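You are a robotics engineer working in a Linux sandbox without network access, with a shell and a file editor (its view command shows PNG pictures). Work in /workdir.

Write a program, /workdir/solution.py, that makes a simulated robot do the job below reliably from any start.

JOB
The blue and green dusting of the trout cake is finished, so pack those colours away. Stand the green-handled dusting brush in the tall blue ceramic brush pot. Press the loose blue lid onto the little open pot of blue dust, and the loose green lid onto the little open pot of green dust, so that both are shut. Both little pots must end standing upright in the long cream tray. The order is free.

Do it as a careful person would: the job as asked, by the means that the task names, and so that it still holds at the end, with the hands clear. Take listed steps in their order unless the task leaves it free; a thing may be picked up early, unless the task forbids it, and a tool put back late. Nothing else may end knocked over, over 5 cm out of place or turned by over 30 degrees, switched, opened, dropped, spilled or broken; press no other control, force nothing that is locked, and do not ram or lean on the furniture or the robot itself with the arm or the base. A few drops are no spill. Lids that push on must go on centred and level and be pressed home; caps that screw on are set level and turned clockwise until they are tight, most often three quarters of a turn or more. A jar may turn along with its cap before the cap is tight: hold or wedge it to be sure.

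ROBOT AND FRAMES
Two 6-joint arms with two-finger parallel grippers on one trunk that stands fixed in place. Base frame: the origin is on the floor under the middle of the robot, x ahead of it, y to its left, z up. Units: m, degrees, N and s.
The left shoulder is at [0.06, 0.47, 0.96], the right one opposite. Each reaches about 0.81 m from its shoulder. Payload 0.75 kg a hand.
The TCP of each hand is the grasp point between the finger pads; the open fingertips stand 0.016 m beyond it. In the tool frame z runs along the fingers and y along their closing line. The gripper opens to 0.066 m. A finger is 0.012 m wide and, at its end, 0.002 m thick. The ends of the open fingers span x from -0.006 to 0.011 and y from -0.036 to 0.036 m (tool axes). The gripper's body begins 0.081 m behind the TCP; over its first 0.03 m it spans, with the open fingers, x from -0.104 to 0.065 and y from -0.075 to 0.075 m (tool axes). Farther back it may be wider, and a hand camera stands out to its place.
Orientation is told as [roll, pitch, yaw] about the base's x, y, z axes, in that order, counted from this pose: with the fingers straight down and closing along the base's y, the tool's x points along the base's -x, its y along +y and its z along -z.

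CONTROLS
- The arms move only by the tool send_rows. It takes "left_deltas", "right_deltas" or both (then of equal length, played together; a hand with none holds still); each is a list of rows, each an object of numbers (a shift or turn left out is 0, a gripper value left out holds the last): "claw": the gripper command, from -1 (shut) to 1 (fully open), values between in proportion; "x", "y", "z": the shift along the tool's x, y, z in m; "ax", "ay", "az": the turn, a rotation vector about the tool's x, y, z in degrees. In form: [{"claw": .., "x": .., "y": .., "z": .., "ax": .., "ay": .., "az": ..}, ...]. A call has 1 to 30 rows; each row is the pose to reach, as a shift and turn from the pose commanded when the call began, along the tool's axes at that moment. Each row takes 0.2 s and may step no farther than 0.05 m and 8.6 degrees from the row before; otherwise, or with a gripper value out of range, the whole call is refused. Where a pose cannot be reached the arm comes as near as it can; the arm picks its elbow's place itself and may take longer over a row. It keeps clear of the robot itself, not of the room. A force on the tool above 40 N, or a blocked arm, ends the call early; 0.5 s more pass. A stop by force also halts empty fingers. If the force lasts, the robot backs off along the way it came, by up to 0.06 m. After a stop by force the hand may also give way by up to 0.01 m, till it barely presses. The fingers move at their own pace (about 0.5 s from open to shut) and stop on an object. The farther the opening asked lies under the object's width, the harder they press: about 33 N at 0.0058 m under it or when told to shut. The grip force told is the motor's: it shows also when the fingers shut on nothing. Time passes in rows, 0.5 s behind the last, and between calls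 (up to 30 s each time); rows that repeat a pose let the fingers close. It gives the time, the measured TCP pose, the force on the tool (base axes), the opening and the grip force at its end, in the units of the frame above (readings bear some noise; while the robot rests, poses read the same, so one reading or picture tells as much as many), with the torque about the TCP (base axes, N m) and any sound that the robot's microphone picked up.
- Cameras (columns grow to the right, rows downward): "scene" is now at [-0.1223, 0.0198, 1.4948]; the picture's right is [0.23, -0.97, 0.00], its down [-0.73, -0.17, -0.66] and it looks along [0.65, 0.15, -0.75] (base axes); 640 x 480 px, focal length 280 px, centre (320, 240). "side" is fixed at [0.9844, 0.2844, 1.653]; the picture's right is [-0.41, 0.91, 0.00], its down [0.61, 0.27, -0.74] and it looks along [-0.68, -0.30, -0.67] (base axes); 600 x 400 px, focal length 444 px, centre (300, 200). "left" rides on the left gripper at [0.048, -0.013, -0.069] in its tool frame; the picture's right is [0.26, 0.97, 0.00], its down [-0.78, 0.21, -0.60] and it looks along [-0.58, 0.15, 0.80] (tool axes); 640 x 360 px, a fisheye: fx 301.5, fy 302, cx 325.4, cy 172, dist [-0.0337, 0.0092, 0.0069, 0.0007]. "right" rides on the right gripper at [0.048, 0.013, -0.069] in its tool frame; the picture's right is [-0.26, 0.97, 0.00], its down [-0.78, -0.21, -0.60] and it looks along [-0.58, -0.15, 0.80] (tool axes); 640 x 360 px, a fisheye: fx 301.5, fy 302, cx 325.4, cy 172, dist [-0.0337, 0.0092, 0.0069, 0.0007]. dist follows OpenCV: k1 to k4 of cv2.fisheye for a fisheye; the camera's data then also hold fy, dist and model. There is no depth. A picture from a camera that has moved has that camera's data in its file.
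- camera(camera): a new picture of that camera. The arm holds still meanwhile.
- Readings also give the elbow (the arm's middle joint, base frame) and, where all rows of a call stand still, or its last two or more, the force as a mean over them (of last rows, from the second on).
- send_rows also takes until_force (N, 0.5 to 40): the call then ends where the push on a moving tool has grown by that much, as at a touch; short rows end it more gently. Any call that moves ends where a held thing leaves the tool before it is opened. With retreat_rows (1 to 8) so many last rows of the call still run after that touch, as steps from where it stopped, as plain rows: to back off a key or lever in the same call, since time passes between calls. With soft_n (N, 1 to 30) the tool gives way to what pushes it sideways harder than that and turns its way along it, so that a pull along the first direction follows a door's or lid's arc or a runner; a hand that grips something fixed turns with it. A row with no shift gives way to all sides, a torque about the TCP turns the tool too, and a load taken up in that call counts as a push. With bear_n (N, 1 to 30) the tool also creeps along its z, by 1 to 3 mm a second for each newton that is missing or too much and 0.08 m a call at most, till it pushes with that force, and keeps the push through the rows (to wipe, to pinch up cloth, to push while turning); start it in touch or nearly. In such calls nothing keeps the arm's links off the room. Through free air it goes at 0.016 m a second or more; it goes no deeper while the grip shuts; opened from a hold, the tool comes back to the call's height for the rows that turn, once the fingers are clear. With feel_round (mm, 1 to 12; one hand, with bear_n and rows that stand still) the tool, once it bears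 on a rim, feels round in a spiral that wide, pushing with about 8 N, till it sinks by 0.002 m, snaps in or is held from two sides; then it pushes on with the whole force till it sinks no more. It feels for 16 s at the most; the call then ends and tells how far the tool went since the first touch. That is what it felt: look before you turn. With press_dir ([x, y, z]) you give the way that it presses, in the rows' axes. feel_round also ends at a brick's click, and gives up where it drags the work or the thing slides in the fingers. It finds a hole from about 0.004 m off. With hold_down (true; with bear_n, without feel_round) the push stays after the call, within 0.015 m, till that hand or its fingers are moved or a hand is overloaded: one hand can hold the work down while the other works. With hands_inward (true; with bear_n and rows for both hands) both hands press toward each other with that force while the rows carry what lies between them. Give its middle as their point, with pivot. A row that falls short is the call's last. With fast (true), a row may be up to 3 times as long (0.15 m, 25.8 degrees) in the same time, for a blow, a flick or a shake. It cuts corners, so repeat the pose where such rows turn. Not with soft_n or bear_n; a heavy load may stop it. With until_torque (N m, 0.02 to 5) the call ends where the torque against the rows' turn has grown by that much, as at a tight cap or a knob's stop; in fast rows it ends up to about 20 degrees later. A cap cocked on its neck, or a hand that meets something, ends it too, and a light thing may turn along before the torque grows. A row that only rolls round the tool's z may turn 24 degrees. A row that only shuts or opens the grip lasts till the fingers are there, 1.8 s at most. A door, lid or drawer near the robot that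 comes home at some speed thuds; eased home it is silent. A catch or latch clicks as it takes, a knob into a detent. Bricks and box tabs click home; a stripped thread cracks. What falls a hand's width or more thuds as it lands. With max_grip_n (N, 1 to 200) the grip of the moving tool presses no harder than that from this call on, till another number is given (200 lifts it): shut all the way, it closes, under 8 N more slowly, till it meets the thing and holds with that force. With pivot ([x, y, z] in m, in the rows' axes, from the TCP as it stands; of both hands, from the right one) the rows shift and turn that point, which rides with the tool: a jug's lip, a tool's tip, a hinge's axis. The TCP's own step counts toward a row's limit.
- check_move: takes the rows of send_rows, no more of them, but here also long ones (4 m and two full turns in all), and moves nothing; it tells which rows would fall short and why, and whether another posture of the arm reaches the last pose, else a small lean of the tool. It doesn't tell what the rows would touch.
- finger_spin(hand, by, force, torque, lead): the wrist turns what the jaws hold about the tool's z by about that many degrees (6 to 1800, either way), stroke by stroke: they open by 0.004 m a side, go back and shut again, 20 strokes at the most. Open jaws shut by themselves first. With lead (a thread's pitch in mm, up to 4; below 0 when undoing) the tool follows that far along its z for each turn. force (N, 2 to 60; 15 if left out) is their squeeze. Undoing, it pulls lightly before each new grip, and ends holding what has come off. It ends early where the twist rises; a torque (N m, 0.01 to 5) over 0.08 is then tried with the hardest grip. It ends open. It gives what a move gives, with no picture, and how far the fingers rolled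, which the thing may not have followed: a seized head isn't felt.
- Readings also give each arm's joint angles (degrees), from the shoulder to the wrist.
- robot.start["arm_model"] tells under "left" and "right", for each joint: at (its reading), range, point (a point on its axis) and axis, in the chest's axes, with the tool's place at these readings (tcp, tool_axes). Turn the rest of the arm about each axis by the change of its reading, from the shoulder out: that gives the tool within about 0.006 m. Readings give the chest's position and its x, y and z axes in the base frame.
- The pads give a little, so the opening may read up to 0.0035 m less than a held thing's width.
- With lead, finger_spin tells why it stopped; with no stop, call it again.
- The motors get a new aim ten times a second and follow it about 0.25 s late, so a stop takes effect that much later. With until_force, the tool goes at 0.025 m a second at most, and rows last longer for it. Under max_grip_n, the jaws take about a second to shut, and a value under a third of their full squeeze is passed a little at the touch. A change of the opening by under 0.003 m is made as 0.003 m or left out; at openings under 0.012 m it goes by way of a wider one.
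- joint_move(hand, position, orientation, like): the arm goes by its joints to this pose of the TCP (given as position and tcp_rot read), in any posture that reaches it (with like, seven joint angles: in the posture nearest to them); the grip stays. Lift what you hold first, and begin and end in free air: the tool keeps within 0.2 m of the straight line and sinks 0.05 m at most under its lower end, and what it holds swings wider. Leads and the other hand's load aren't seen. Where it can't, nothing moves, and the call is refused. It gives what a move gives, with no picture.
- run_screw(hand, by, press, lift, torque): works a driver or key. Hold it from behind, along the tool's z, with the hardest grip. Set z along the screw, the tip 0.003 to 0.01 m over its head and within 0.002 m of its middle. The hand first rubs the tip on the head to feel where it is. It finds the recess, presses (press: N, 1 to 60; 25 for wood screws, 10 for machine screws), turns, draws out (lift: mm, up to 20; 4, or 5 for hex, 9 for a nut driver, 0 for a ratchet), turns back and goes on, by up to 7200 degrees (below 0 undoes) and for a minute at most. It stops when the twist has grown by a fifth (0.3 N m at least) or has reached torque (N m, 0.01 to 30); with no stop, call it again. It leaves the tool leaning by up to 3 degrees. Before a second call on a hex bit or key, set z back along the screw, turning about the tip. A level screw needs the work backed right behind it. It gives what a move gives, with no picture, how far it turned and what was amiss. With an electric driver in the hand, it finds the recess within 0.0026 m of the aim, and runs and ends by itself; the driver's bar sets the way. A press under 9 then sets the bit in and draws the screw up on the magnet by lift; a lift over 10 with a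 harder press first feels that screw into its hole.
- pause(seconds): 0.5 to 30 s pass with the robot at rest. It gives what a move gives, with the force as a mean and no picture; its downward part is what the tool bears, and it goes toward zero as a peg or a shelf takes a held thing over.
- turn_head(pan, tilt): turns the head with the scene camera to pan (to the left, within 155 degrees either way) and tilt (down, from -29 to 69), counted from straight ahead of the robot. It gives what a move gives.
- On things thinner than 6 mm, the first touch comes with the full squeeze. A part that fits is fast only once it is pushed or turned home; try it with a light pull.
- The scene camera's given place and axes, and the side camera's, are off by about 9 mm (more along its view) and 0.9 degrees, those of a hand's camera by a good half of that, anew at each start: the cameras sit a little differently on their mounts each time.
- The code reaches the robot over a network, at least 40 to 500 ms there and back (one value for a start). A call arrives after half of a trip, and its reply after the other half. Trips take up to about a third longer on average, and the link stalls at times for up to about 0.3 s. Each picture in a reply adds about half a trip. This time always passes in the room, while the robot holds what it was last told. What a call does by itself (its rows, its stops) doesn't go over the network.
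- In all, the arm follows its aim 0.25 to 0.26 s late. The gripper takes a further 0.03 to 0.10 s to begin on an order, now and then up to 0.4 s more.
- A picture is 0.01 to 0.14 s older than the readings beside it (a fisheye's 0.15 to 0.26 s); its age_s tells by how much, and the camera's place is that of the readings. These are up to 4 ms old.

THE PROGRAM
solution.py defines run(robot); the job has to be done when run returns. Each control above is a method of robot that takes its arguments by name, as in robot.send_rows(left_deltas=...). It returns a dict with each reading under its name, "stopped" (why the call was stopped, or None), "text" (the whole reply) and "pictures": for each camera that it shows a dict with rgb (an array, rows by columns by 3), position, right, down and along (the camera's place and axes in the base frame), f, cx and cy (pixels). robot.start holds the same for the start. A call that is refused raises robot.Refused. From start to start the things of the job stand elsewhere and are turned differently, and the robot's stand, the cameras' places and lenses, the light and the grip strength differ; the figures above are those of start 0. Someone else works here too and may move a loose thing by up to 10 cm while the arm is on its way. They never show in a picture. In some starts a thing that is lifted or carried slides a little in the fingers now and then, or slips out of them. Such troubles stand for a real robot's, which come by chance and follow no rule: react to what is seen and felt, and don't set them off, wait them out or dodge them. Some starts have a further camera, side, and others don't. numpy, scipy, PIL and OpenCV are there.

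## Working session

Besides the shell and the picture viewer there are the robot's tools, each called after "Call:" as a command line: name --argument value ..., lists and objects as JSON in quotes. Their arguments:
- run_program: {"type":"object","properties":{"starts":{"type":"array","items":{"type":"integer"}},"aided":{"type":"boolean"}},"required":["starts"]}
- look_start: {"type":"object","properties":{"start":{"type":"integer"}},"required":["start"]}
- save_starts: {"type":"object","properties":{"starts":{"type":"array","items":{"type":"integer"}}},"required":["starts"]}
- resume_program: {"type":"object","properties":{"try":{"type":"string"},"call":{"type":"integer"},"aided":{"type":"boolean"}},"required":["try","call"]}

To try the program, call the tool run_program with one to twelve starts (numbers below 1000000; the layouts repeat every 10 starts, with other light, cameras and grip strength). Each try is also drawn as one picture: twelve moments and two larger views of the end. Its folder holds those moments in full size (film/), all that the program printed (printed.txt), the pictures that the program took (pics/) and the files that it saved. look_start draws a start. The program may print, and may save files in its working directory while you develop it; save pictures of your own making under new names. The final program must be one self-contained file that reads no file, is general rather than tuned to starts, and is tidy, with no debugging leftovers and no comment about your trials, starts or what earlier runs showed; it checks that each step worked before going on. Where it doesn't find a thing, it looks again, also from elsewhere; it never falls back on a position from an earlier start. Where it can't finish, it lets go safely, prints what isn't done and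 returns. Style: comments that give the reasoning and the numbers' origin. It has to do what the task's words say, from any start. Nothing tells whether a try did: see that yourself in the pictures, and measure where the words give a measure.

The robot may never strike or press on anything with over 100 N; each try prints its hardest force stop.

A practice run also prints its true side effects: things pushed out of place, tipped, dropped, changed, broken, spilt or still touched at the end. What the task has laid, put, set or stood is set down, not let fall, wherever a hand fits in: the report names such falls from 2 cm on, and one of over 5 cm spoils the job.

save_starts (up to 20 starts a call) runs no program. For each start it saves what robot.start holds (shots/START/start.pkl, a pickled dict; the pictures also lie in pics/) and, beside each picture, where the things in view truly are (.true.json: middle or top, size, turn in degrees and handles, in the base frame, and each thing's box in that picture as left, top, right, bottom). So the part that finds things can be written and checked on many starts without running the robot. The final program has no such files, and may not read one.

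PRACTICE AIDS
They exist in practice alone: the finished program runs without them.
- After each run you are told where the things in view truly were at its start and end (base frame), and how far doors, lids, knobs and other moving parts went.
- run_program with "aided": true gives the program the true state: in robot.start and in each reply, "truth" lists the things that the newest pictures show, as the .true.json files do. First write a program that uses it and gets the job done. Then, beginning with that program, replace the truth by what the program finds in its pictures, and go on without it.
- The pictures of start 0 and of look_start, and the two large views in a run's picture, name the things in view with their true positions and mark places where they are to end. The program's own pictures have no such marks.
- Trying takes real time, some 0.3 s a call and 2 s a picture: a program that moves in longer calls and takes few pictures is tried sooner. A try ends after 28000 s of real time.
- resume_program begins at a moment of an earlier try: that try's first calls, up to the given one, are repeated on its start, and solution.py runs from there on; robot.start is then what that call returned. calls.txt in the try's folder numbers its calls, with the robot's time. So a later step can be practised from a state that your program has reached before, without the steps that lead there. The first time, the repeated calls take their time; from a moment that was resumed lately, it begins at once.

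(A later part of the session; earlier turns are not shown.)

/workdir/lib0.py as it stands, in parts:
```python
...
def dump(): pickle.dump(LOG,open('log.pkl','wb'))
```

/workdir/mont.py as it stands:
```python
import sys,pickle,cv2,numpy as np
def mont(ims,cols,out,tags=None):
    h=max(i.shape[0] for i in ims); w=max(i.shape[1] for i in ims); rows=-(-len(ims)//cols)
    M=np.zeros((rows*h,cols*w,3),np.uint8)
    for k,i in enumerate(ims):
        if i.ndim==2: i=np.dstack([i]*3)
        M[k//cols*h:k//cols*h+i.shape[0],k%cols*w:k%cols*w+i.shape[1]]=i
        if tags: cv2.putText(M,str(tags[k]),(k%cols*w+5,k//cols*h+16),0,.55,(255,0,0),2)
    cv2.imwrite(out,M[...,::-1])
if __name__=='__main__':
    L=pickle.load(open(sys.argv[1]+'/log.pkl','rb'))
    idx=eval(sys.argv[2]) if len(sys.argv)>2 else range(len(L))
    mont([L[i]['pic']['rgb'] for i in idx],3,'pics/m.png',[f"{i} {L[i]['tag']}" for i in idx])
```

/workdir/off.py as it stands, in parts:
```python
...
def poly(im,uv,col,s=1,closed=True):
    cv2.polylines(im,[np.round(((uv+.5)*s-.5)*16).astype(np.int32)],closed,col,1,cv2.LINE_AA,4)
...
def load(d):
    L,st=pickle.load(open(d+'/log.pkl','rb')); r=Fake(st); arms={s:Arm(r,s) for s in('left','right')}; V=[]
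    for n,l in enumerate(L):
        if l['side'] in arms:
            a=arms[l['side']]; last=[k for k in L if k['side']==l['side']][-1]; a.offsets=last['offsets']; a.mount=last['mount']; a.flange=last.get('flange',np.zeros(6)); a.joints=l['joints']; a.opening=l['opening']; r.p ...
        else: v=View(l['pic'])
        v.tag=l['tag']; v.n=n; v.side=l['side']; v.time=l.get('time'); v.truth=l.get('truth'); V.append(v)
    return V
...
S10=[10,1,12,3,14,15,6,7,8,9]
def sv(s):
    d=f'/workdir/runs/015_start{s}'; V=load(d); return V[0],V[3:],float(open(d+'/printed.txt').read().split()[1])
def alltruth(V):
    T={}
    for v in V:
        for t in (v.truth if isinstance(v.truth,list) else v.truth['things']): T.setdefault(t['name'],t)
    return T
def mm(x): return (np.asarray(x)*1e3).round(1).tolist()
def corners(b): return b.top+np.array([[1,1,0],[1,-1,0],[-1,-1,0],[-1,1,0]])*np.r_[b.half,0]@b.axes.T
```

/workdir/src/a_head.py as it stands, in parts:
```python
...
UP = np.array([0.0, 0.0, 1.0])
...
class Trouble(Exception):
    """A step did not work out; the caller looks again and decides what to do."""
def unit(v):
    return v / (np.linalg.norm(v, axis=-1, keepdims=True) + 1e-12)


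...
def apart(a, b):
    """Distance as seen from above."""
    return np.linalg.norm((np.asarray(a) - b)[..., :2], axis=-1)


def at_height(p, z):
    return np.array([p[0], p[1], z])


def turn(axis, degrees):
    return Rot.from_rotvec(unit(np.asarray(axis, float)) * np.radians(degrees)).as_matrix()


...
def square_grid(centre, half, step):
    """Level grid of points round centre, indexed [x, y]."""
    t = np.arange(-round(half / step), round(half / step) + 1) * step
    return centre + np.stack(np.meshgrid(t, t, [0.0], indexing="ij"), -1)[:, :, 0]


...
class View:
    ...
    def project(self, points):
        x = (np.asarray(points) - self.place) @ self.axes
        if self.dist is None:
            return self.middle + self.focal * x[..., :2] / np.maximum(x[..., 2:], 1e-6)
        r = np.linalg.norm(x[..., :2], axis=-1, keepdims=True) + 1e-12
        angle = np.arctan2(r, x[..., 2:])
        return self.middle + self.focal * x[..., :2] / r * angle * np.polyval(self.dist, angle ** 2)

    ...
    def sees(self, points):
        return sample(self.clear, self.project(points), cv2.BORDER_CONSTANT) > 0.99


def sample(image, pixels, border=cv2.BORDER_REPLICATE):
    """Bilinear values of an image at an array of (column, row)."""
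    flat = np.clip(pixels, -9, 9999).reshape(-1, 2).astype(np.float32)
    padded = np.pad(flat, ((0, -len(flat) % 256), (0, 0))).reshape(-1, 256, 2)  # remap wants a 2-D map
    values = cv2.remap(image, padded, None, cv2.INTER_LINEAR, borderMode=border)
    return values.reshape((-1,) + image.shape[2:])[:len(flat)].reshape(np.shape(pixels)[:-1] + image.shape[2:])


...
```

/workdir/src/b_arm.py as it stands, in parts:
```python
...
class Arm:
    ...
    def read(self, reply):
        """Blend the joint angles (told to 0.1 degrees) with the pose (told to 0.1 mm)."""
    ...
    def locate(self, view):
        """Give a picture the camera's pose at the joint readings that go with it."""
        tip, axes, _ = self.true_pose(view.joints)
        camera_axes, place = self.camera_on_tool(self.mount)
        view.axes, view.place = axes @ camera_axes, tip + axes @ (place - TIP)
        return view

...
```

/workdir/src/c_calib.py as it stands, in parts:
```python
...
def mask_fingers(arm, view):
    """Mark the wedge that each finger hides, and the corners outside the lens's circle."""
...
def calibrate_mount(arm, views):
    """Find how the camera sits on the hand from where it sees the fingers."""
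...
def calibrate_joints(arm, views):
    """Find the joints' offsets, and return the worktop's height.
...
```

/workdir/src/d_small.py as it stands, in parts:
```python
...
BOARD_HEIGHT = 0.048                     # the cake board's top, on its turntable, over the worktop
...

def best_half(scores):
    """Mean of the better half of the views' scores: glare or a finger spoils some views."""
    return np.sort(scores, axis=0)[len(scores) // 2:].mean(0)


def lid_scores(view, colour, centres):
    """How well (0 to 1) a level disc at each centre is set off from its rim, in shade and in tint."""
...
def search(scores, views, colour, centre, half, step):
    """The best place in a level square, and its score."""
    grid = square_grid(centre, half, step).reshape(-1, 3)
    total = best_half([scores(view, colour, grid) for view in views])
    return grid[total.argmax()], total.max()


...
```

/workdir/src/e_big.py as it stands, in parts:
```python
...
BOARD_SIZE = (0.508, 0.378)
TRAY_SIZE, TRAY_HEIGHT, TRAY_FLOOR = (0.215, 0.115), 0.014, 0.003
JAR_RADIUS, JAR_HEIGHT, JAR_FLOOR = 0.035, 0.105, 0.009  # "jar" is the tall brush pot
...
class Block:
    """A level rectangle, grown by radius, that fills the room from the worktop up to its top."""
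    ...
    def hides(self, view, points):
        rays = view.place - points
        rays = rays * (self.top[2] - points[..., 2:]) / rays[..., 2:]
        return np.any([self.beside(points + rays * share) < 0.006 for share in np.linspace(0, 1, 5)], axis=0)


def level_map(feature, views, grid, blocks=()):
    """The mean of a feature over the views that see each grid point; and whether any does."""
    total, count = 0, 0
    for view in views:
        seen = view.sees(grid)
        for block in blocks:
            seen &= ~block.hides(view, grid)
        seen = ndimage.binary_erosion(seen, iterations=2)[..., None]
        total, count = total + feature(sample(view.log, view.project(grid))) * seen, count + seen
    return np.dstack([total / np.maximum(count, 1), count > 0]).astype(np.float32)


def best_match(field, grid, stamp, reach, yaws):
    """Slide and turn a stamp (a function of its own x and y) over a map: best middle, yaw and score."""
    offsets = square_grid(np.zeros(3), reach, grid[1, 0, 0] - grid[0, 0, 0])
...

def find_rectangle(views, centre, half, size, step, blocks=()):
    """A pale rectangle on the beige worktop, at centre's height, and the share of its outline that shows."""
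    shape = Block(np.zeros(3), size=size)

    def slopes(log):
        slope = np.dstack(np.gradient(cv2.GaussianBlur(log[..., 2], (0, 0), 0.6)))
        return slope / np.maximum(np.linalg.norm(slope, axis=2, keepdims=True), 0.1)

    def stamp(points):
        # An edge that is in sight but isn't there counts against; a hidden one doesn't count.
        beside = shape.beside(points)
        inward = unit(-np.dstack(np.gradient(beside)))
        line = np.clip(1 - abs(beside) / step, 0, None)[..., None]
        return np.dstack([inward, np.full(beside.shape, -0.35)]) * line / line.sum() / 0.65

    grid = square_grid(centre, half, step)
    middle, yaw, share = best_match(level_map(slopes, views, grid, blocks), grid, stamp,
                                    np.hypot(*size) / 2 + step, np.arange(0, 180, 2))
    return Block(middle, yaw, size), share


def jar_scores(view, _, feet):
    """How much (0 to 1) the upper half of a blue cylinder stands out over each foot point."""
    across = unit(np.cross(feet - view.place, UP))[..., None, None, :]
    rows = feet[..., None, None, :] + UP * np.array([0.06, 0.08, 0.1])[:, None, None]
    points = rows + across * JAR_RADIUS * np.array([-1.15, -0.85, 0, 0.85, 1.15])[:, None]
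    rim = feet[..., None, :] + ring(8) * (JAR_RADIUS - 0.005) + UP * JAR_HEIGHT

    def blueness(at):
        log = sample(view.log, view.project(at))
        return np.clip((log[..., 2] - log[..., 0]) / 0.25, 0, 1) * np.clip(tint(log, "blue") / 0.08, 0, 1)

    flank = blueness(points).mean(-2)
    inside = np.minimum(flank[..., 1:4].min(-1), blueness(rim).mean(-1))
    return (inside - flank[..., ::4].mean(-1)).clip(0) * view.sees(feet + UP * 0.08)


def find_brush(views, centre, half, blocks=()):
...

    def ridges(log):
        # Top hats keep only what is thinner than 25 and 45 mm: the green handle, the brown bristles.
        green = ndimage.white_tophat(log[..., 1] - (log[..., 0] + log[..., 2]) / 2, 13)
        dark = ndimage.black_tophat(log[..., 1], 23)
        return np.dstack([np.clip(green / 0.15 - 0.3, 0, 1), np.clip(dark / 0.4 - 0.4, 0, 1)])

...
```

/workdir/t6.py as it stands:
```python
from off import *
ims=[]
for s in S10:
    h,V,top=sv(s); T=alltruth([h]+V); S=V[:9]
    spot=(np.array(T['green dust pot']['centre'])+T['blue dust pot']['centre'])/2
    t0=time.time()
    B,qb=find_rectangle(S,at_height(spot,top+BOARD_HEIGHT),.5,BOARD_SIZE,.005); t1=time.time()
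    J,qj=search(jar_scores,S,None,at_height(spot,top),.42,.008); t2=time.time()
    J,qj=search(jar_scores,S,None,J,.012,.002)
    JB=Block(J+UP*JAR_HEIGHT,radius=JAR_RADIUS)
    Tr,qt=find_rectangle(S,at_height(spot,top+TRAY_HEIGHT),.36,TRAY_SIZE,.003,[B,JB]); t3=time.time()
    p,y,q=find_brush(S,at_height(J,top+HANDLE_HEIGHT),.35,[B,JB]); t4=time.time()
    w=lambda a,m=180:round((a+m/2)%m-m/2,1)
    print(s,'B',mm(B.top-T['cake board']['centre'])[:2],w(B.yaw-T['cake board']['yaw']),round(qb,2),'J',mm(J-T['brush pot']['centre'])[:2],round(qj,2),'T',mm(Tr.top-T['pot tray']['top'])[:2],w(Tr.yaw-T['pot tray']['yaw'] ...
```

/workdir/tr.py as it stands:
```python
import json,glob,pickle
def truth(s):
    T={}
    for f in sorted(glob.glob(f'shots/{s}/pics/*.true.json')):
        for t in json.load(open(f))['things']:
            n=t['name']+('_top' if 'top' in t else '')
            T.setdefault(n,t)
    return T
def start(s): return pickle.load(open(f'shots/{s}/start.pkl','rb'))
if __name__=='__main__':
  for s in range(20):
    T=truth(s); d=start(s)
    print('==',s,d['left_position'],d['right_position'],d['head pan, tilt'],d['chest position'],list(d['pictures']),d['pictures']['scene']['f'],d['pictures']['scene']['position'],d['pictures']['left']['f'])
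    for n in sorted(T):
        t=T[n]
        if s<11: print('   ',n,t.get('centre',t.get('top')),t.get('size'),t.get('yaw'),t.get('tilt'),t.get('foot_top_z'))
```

View /workdir/pics/m.png

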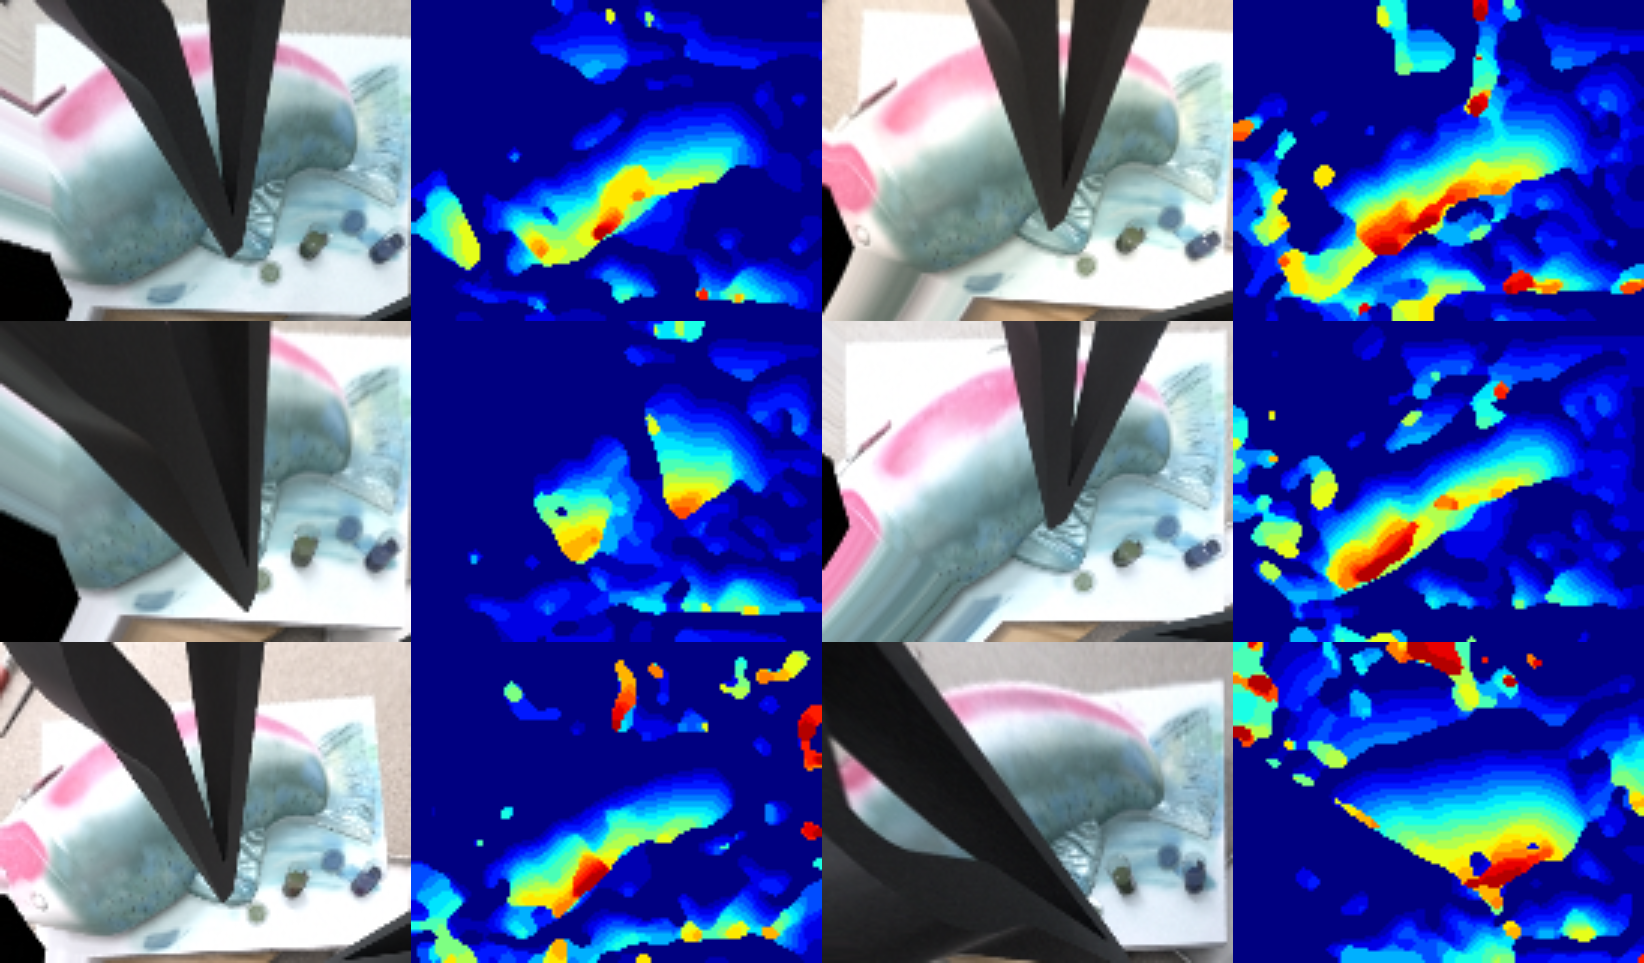

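```bash
cd /workdir && cat > t7.py <<'E'
from off import *
ims=[]
def slopes(log):
    slope = np.dstack(np.gradient(cv2.GaussianBlur(log[..., 2], (0, 0), 0.6)))
    return slope / np.maximum(np.linalg.norm(slope, axis=2, keepdims=True), 0.1)
for s in [10,1,12,15,7,8]:
    h,V,top=sv(s); T=alltruth([h]+V); S=V[:9]; print(s,top,T['pot tray']['top'][2]-.003,np.degrees(V[0].arm.offsets),V[0].arm.flange,V[0].arm.mount)
    spot=(np.array(T['green dust pot']['centre'])+T['blue dust pot']['centre'])/2
    for z,half,step in((BOARD_HEIGHT,.55,.005),(TRAY_HEIGHT,.33,.003)):
        F=level_map(slopes,S,square_grid(at_height(spot,top+z),half,step))
        ims.append(cv2.resize((F*[127,127,100]+[127,127,0]).astype(np.uint8)[::-1,::-1],None,fx=2,fy=2))
mont(ims,4,'pics/m.png')
E
python3 t7.py
```

```text
10 0.8980327518193578 0.902 [ 0.      0.4357  0.0396  5.7208 -0.6146  2.0335] [ 1.4001 -1.2566  0.2325  0.1886 -0.1769  0.0064] [-2.1466 -4.2297  1.6519 -0.504  -0.0683 -0.6053]
1 0.9007517982974995 0.898 [0. 0. 0. 0. 0. 0.] [0. 0. 0. 0. 0. 0.] [0. 0. 0. 0. 0. 0.]
12 0.8980957506507622 0.899 [0. 0. 0. 0. 0. 0.] [0. 0. 0. 0. 0. 0.] [0. 0. 0. 0. 0. 0.]
15 0.8918706587603057 0.891 [0. 0. 0. 0. 0. 0.] [0. 0. 0. 0. 0. 0.] [0. 0. 0. 0. 0. 0.]
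7 0.9045490939167758 0.905 [0. 0. 0. 0. 0. 0.] [0. 0. 0. 0. 0. 0.] [0. 0. 0. 0. 0. 0.]
8 0.9051895488947608 0.906 [0. 0. 0. 0. 0. 0.] [0. 0. 0. 0. 0. 0.] [0. 0. 0. 0. 0. 0.]
```

View /workdir/pics/m.png

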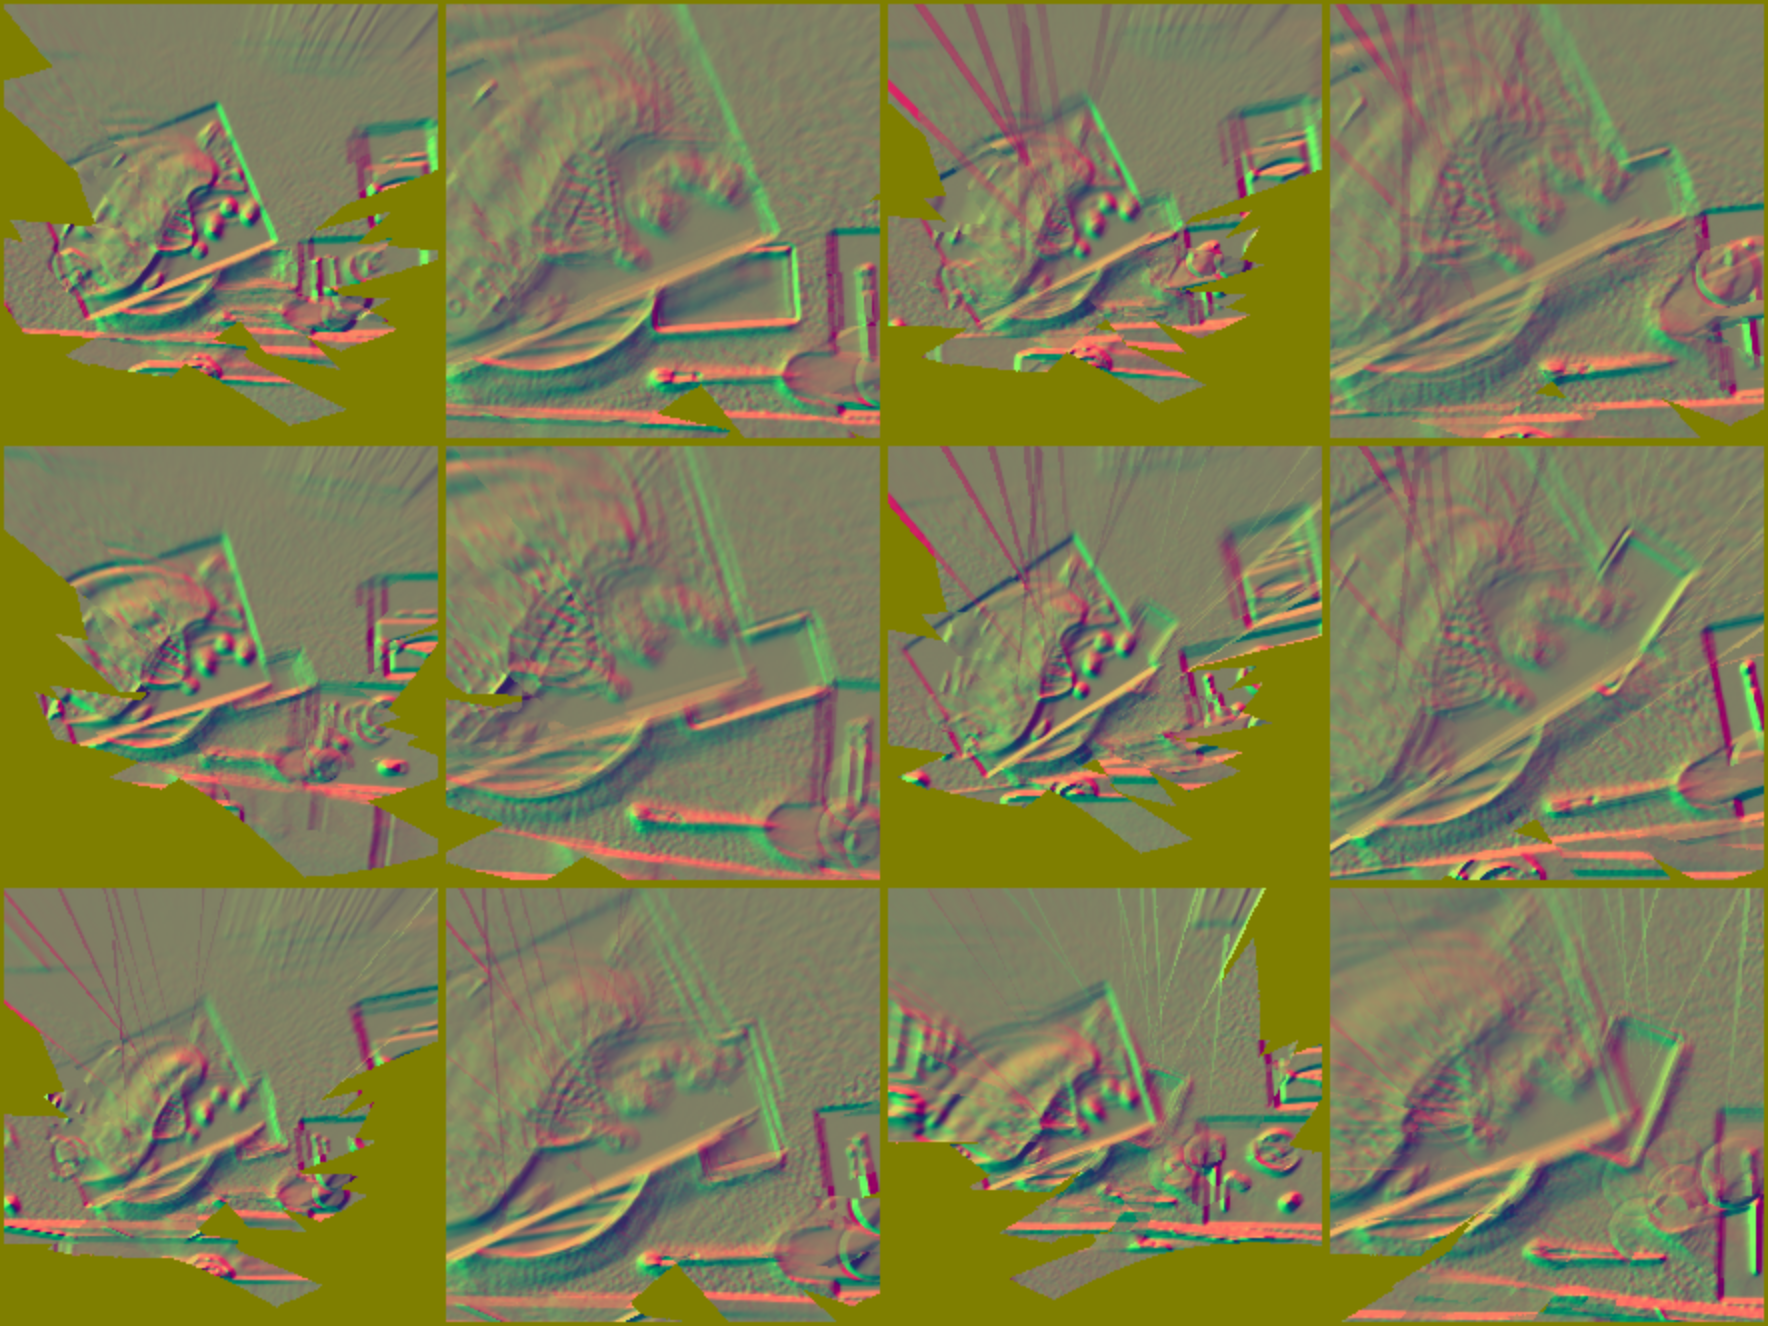

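```bash
cd /workdir && cat >> off.py <<'E'
import os
def sv(s):
    d=f'/workdir/runs/015_start{s}'; V=load(d); a=V[3].arm
    if not os.path.exists(d+'/cal.pkl'):
        H=V[1:12]; calibrate_mount(a,H[:3]+H[4::2]); top=calibrate_joints(a,H[2:]); pickle.dump((a.mount,a.offsets,a.flange,top),open(d+'/cal.pkl','wb'))
    a.mount,a.offsets,a.flange,top=pickle.load(open(d+'/cal.pkl','rb'))
    for v in V[3:]: v.clear[:]=1; mask_fingers(a,v); a.locate(v)
    return V[0],V[3:],top
E
python3 t6.py; python3 t7.py >/dev/null
```

```text
10 B [-4.5, -24.0] -1.5 0.49 J [-13.5, -18.0] 0.63 T [-10.5, -20.0] -1.5 0.53 Br [-8.5, -13.0] -2.0 0.92 [0.9 0.2 1.2 2. ]
1 B [3.0, 3.5] 0.0 0.42 J [5.0, -4.5] 0.25 T [-46.0, -259.5] -12.0 0.26 Br [2.0, 4.5] 0.0 0.94 [0.9 0.2 1.2 2.1]
12 B [2.0, -1.5] 1.0 0.25 J [-3.0, -2.5] 0.77 T [2.0, -4.5] 2.5 0.27 Br [-4.0, 2.5] 2.0 0.92 [0.7 0.2 0.9 1.7]
3 B [8.0, 11.5] 0.5 0.51 J [9.0, 5.5] 0.33 T [10.0, 7.5] 1.0 0.51 Br [8.0, 9.5] 1.0 0.93 [0.9 0.2 1.2 2. ]
14 B [2.0, 5.0] 0.5 0.49 J [215.0, 221.0] 0.09 T [4.0, 7.0] 0.0 0.57 Br [2.0, 6.0] 0.0 0.97 [0.8 0.2 1.  1.9]
15 B [0.5, -1.5] -0.5 0.34 J [198.5, 305.5] 0.15 T [-67.5, -243.5] -44.5 0.2 Br [-1.5, -0.5] 0.0 0.96 [0.8 0.2 1.1 1.9]
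6 B [7.5, 21.5] 1.5 0.39 J [19.5, 11.5] 0.36 T [17.5, 19.5] 1.5 0.53 Br [14.5, 18.5] 2.0 0.95 [0.9 0.2 1.1 1.9]
7 B [8.5, 7.0] 1.0 0.19 J [13.5, 4.0] 0.36 T [6.5, 6.0] -1.0 0.38 Br [9.5, 11.0] 2.0 0.93 [0.9 0.2 1.2 2. ]
8 B [-1.5, 10.0] 1.0 0.5 J [9.5, 5.0] 0.72 T [3.5, 7.0] 1.0 0.4 Br [2.5, 13.0] 2.0 0.93 [0.9 0.2 1.1 1.9]
9 B [5.5, 5.5] 1.0 0.49 J [214.5, 202.5] 0.09 T [7.5, 9.5] 2.5 0.29 Br [6.5, 6.5] 1.0 0.97 [0.9 0.2 1.1 2. ]
```

View /workdir/pics/m.png

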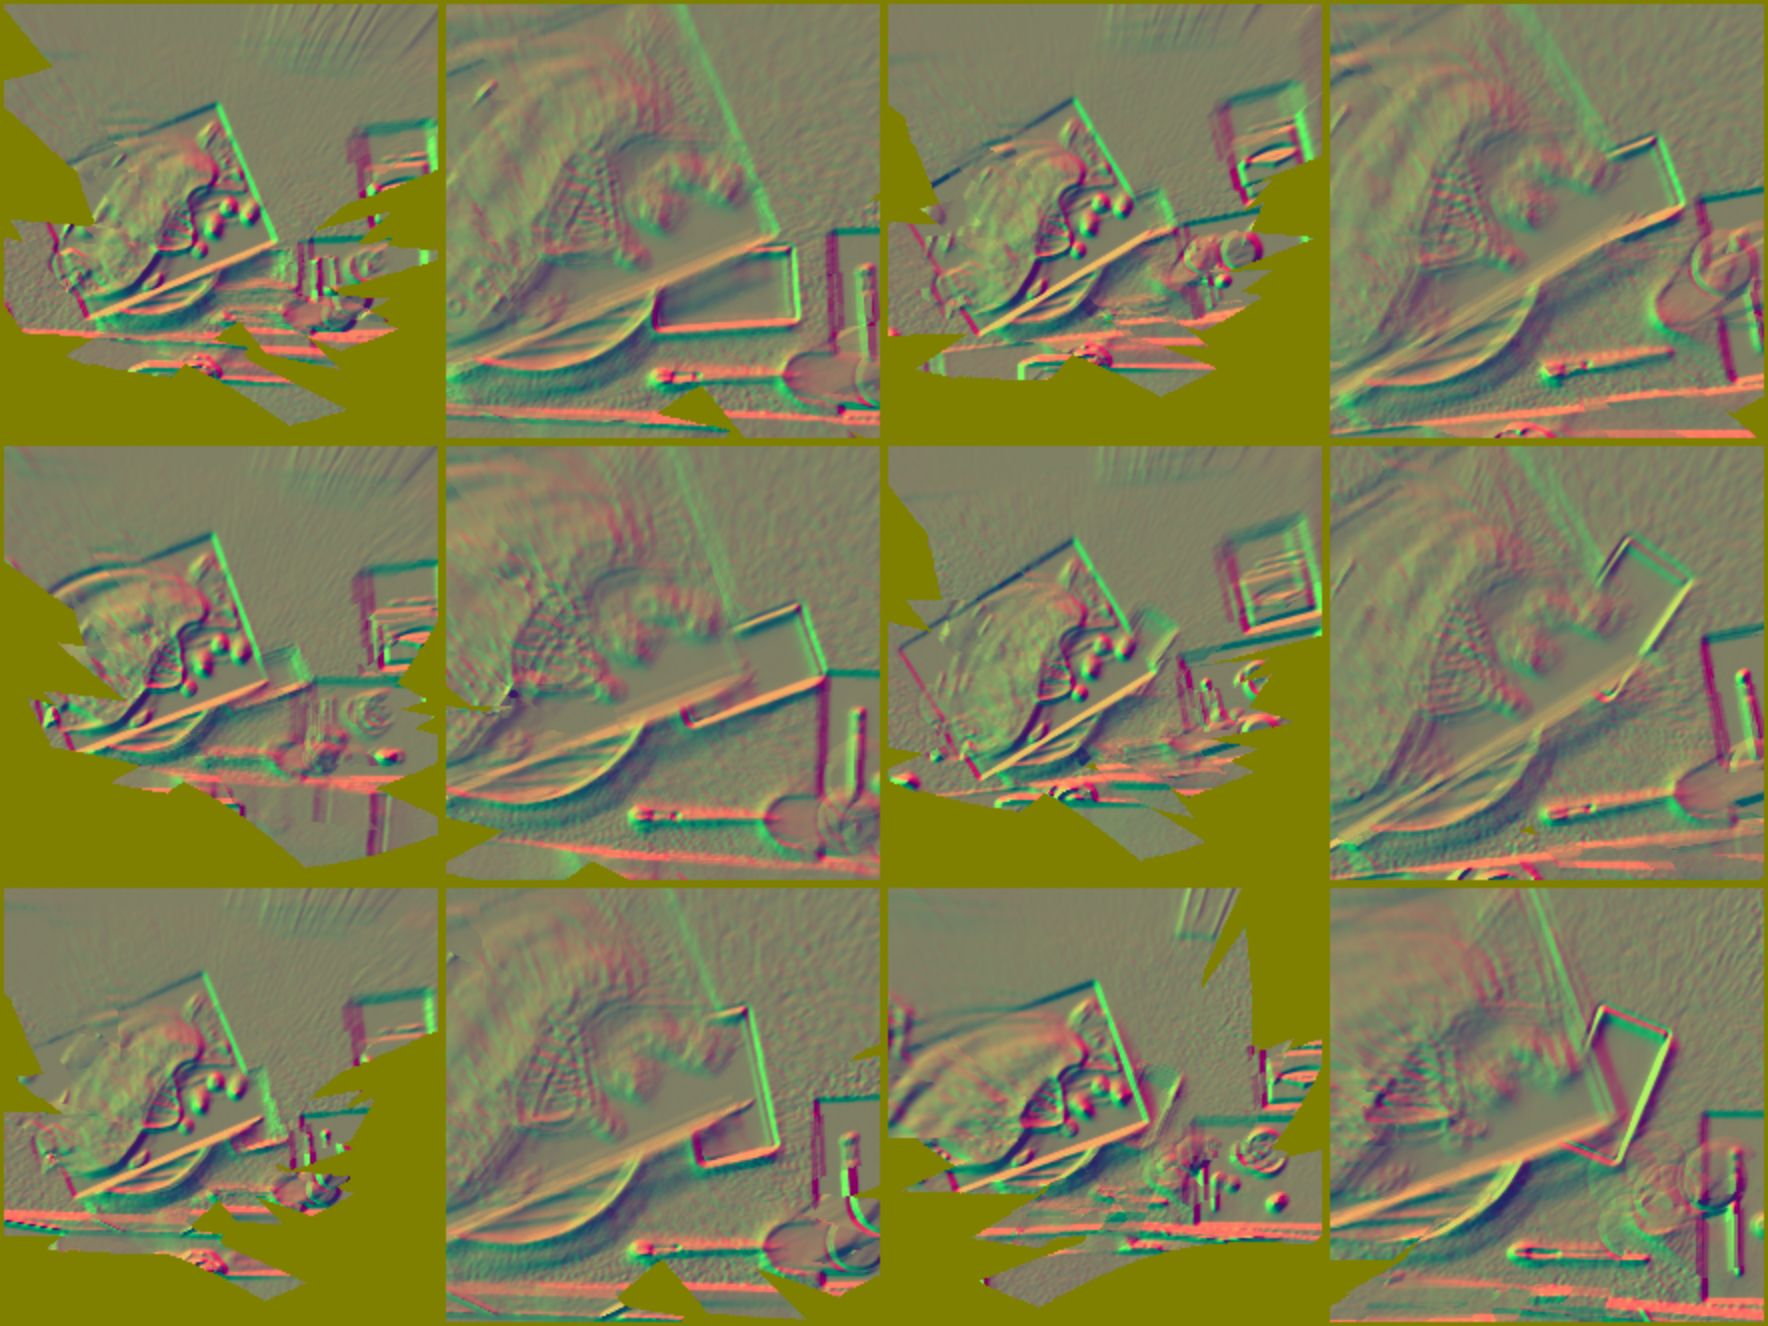

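```bash
cd /workdir && python3 - <<'E'
s=open('src/e_big.py').read()
a=s.index('def find_rectangle'); b=s.index('def jar_scores')
s=s[:a]+'''def find_rectangle(views, centre, half, size, step, blocks=()):
    """A pale rectangle on the beige worktop, at centre's height, and how well (0 to 1) it shows."""
    shape = Block(np.zeros(3), size=size)

    def edges_and_paleness(log, seen):
        blue = cv2.GaussianBlur(log[..., 2], (0, 0), 0.6)
        slope = np.dstack(np.gradient(blue))
        pale = (blue - np.percentile(blue[seen], 40)) / 0.3 - 0.5  # most of what is seen is worktop
        return np.dstack([slope / np.maximum(np.linalg.norm(slope, axis=2, keepdims=True), 0.06), pale.clip(0, 1)])

    def stamp(points):
        # Hidden parts don't count. Parts in sight count against where they lack their edge,
        # are not pale inside or are pale outside, which tells the tray from a paper's corner.
        beside = shape.beside(points)
        line = np.clip(1 - abs(beside) / step, 0, None)
        inside, outside = abs(beside + 0.025) < 0.01, abs(beside - 0.015) < 0.007
        line, inside, outside = (band / band.sum() for band in (line, inside, outside))
        inward = unit(-np.dstack(np.gradient(beside)))
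        return np.dstack([inward * line[..., None], 0.3 * inside - 0.6 * outside, -0.3 * inside - 0.1 * line])

    grid = square_grid(centre, half, step)
    middle, yaw, score = best_match(level_map(edges_and_paleness, views, grid, blocks), grid, stamp,
                                    np.hypot(*size) / 2 + 0.022, np.arange(0, 180, 2))
    return Block(middle, yaw, size), score


'''+s[b:]
s=s.replace('''    total, count = 0, 0
    for view in views:
        seen = view.sees(grid)
        for block in blocks:
            seen &= ~block.hides(view, grid)
        seen = ndimage.binary_erosion(seen, iterations=2)[..., None]
        total, count = total + feature(sample(view.log, view.project(grid))) * seen, count + seen
''','''    total, count = 0, 0
    for view in views:
        seen = view.sees(grid)
        for block in blocks:
            seen &= ~block.hides(view, grid)
        seen = ndimage.binary_erosion(seen, iterations=2)
        if seen.any():
            total = total + feature(sample(view.log, view.project(grid)), seen) * seen[..., None]
            count = count + seen[..., None]
    if not np.any(count):
        raise Trouble("no picture shows the place")
''').replace('def ridges(log):','def ridges(log, _):')
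open('src/e_big.py','w').write(s)
s=open('src/d_small.py').read()
s=s.replace('''def best_half(scores):
    """Mean of the better half of the views' scores: glare or a finger spoils some views."""
    return np.sort(scores, axis=0)[len(scores) // 2:].mean(0)


''','').replace('''    """The best place in a level square, and its score."""
    grid = square_grid(centre, half, step).reshape(-1, 3)
    total = best_half([scores(view, colour, grid) for view in views])
''','''    """The best place in a level square, and its score in the better views: glare or a finger spoils some."""
    grid = square_grid(centre, half, step).reshape(-1, 3)
    total = np.sort([scores(view, colour, grid) for view in views], axis=0)[len(views) // 3:][-3:].mean(0)
''')
open('src/d_small.py','w').write(s)
E
cat > t6.py <<'E'
import off
from off import *
ims=[]
bm=off.best_match
def bm2(field,grid,stamp,reach,yaws):
    r=bm(field,grid,stamp,reach,yaws)
    offsets = square_grid(np.zeros(3), reach, grid[1, 0, 0] - grid[0, 0, 0]); f = np.pad(field, [(len(offsets) // 2,) * 2] * 2 + [(0, 0)]); best=-9
    for y in yaws:
        S=cv2.matchTemplate(f, stamp(offsets @ turn(UP, y)).astype(np.float32), cv2.TM_CCORR)
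        m=360 if yaws[-1]>200 else 180
        if abs((y-r[1]+m/2)%m-m/2)<15: S[apart(grid,r[0])<.05]=-9
        best=max(best,S.max())
    off.second=round(float(best),2); return r
off.best_match=bm2
for s in S10:
    h,V,top=sv(s); T=alltruth([h]+V); S=V[:9]
    spot=(np.array(T['green dust pot']['centre'])+T['blue dust pot']['centre'])/2
    B,qb=find_rectangle(S,at_height(spot,top+BOARD_HEIGHT),.5,BOARD_SIZE,.005); b2=off.second
    J,qj=search(jar_scores,S,None,at_height(spot,top),.42,.008)
    J,qj=search(jar_scores,S,None,J,.012,.002)
    Jh,qh=search(jar_scores,[h],None,at_height(spot,top),.6,.008)
    JB=Block(J+UP*JAR_HEIGHT,radius=JAR_RADIUS)
    Tr,qt=find_rectangle(S,at_height(spot,top+TRAY_HEIGHT),.36,TRAY_SIZE,.003,[B,JB]); t2=off.second
    w=lambda a,m=180:round((a+m/2)%m-m/2,1)
    print(s,'B',mm(B.top-T['cake board']['centre'])[:2],w(B.yaw-T['cake board']['yaw']),round(qb,2),b2,'J',mm(J-T['brush pot']['centre'])[:2],round(qj,2),'head',mm(Jh-T['brush pot']['centre'])[:2],round(qh,2),'T',mm(Tr.top-T['pot tray']['top'])[:2],w(Tr.yaw-T['pot tray']['yaw']),round(qt,2),t2)
E
python3 t6.py
```

```text
10 B [-4.5, -24.0] -1.5 0.39 0.05 J [-13.5, -18.0] 0.85 head [12.5, 8.0] 0.51 T [-10.5, -20.0] -1.5 0.44 0.22
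1 B [3.0, 3.5] 0.0 0.37 0.09 J [5.0, -4.5] 0.42 head [1.0, -10.5] 0.36 T [5.0, 1.5] -1.0 0.29 0.24
12 B [2.0, -1.5] 1.5 0.22 0.06 J [-1.0, -6.5] 0.88 head [-29.0, 31.5] 0.47 T [2.0, -4.5] 2.5 0.34 0.22
3 B [8.0, 11.5] 0.5 0.42 0.08 J [9.0, 5.5] 0.55 head [39.0, 5.5] 0.26 T [10.0, 7.5] 1.5 0.42 0.21
14 B [2.0, 5.0] 0.5 0.4 0.09 J [215.0, 221.0] 0.15 head [31.0, 13.0] 0.22 T [4.0, 7.0] 0.0 0.53 0.35
15 B [5.5, -1.5] -0.5 0.31 0.12 J [2.5, -8.5] 0.28 head [24.5, -14.5] 0.46 T [-127.5, -204.5] 44.0 0.3 0.27
6 B [7.5, 21.5] 1.5 0.32 0.1 J [19.5, 11.5] 0.6 head [23.5, 11.5] 0.6 T [17.5, 19.5] 1.5 0.5 0.25
7 B [13.5, 7.0] 1.5 0.16 0.08 J [13.5, 4.0] 0.6 head [3.5, 0.0] 0.48 T [6.5, 6.0] -1.0 0.37 0.19
8 B [-1.5, 10.0] 1.0 0.37 0.1 J [7.5, 5.0] 0.88 head [9.5, -13.0] 0.53 T [3.5, 7.0] 1.0 0.42 0.24
9 B [5.5, 5.5] 1.0 0.38 0.14 J [214.5, 202.5] 0.15 head [6.5, 6.5] 0.58 T [-49.5, -164.5] -76.0 0.31 0.27
```

```bash
cd /workdir && cat > t7.py <<'E'
import off
from off import *
ims=[]
for s in [10,1,12,15,9,8]:
    h,V,top=sv(s); T=alltruth([h]+V); S=V[:9]
    spot=(np.array(T['green dust pot']['centre'])+T['blue dust pot']['centre'])/2
    B,qb=find_rectangle(S,at_height(spot,top+BOARD_HEIGHT),.5,BOARD_SIZE,.005)
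    G=square_grid(at_height(np.array(T['pot tray']['top'])-[.02,.09,0],top+TRAY_HEIGHT),.24,.001)
    F=level_map(lambda l,s:l-np.percentile(l[s],40,axis=0),S,G,[B])
    im=np.ascontiguousarray((F[...,:3]*200+90).clip(0,255).astype(np.uint8)*F[...,3:].astype(np.uint8))
    Tr,qt=find_rectangle(S,at_height(spot,top+TRAY_HEIGHT),.36,TRAY_SIZE,.003,[B])
    poly(im,((corners(Tr)-G[0,0])*1000)[:,1::-1],(255,0,0)); ims.append(im[::-1,::-1])
mont(ims,3,'pics/m.png')
E
python3 t7.py
```

```text
(no output)
```

View /workdir/pics/m.png

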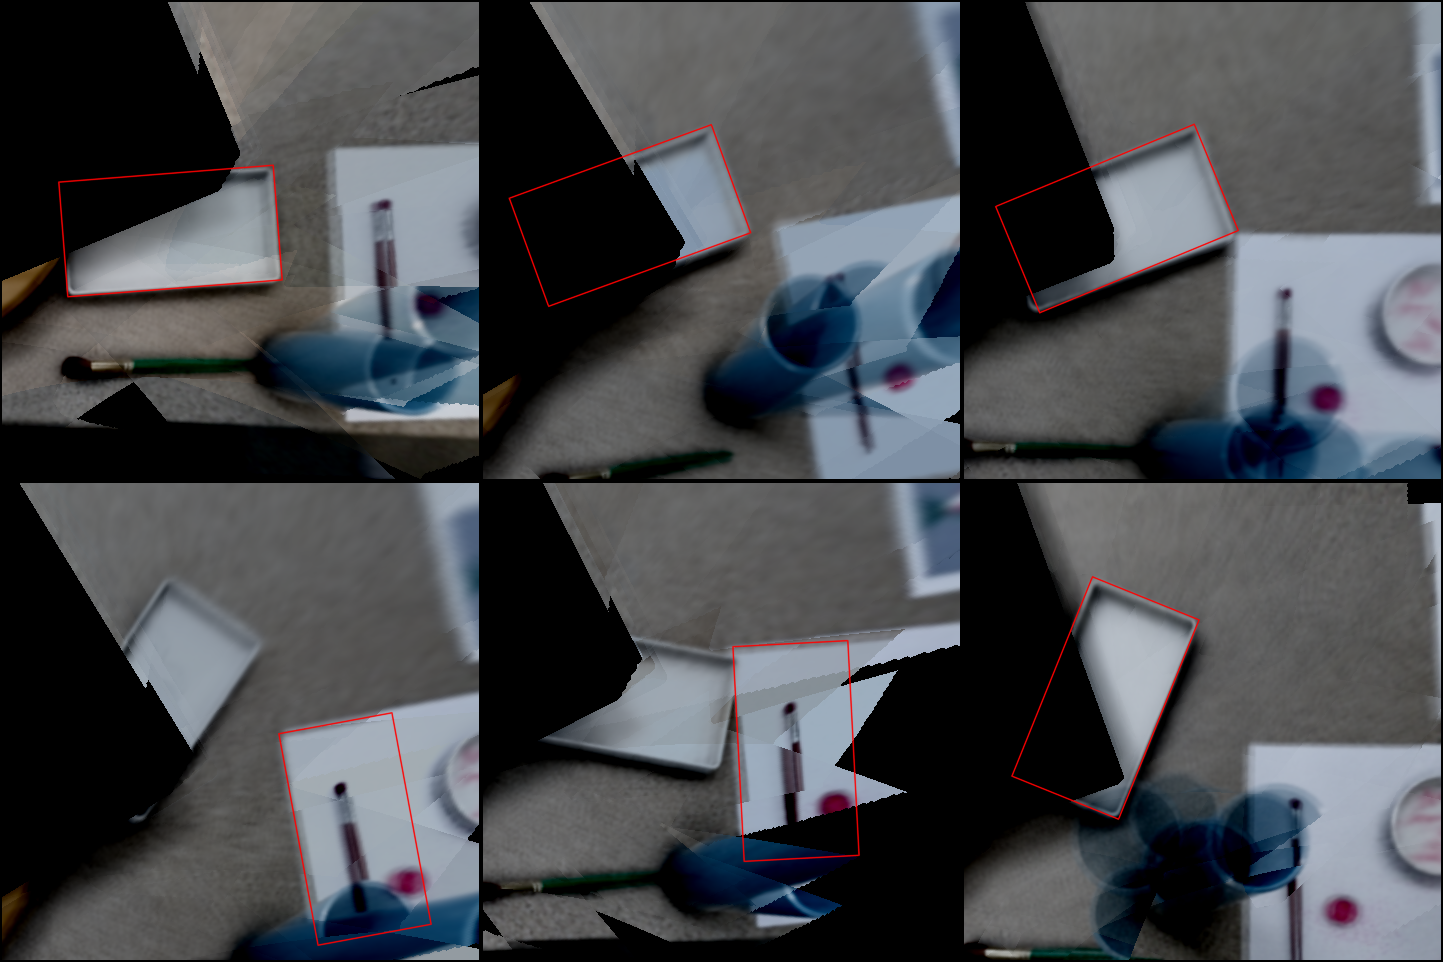

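```bash
cd /workdir && cat > t8.py <<'E'
import off
from off import *
D=[]
for s in S10:
    h,V,top=sv(s); T=alltruth([h]+V); S=V[:9]
    spot=(np.array(T['green dust pot']['centre'])+T['blue dust pot']['centre'])/2
    B,qb=find_rectangle(S,at_height(spot,top+BOARD_HEIGHT),.5,BOARD_SIZE,.005)
    J,qj=search(jar_scores,S,None,at_height(T['brush pot']['centre'],top),.04,.003); JB=Block(J+UP*JAR_HEIGHT,radius=JAR_RADIUS)
    Tr,_=find_rectangle(S,at_height(T['pot tray']['top'],top+TRAY_HEIGHT),.14,TRAY_SIZE,.003,[B,JB])
    G=square_grid(at_height(spot,top+TRAY_HEIGHT),.36,.003)
    def feat(log,seen):
        blue = cv2.GaussianBlur(log[..., 2], (0, 0), 0.6)
        slope = np.dstack(np.gradient(blue))
        pale = (blue - np.percentile(blue[seen], 40)) / 0.25 - 0.4
        groove=(ndimage.black_tophat(log.mean(2),5)/.08-.3).clip(0,1)
        ridge=(ndimage.white_tophat(log.mean(2),4)/.08-.3).clip(0,1)
        return np.dstack([slope / np.maximum(np.linalg.norm(slope, axis=2, keepdims=True), 0.06), pale.clip(0, 1),groove,ridge])
    F=level_map(feat,S,G,[B,JB]); D.append((s,F,G,Tr.top,Tr.yaw))
pickle.dump(D,open('tray.pkl','wb'))
mont([cv2.resize((F[::-1,::-1,2:5]*255).astype(np.uint8),None,fx=1.6,fy=1.6) for s,F,G,_,_ in D],5,'pics/m.png')
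for s,F,G,c,y in D:
    b=Block(c,y,TRAY_SIZE).beside(G); inw=unit(-np.dstack(np.gradient(b))); X=np.dstack([(inw*F[...,:2]).sum(2),F[...,2:5]])
    if s in(10,1,15,9): print(s); print(np.array([X[(abs(b-d)<.0015)&(F[...,5]>0)].mean(0) for d in np.arange(-.024,.016,.003)]).T.round(2))
E
python3 t8.py
```

```text
10
[[ 0.02  0.13  0.24  0.28  0.24  0.08  0.25  0.82  0.95  0.68  0.2  -0.32 -0.45 -0.44]
 [ 0.75  0.73  0.69  0.63  0.59  0.56  0.56  0.43  0.15  0.    0.    0.    0.    0.  ]
 [ 0.    0.    0.04  0.21  0.26  0.24  0.15  0.08  0.21  0.55  0.63  0.62  0.5   0.27]
 [ 0.    0.    0.    0.01  0.01  0.08  0.25  0.28  0.12  0.03  0.07  0.08  0.1   0.11]]
1
[[ 0.27  0.45  0.57  0.54  0.24 -0.2  -0.05  0.59  0.89  0.65  0.3   0.16  0.02 -0.2 ]
 [ 0.96  0.89  0.76  0.59  0.52  0.51  0.49  0.39  0.2   0.03  0.    0.    0.    0.  ]
 [ 0.    0.    0.06  0.24  0.38  0.34  0.18  0.01  0.05  0.12  0.2   0.27  0.26  0.22]
 [ 0.    0.01  0.    0.    0.    0.03  0.26  0.31  0.12  0.02  0.01  0.01  0.02  0.02]]
15
[[ 0.09  0.19  0.25  0.27  0.36  0.23  0.18  0.55  0.77  0.54  0.34 -0.11 -0.36 -0.32]
 [ 0.99  0.98  0.94  0.88  0.76  0.79  0.67  0.57  0.45  0.17  0.1   0.06  0.06  0.06]
 [ 0.    0.    0.    0.07  0.17  0.18  0.19  0.09  0.18  0.36  0.51  0.5   0.39  0.28]
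 [ 0.    0.    0.    0.    0.    0.    0.1   0.22  0.12  0.07  0.03  0.05  0.09  0.11]]
9
[[ 0.2   0.21  0.23  0.24  0.18 -0.03 -0.09  0.47  0.76  0.73  0.45  0.21 -0.09 -0.37]
 [ 0.82  0.75  0.72  0.65  0.59  0.57  0.56  0.54  0.41  0.24  0.19  0.19  0.15  0.11]
 [ 0.    0.    0.04  0.12  0.23  0.26  0.21  0.09  0.09  0.24  0.53  0.58  0.53  0.51]
 [ 0.    0.    0.    0.    0.    0.01  0.18  0.37  0.19  0.06  0.06  0.14  0.12  0.04]]
```

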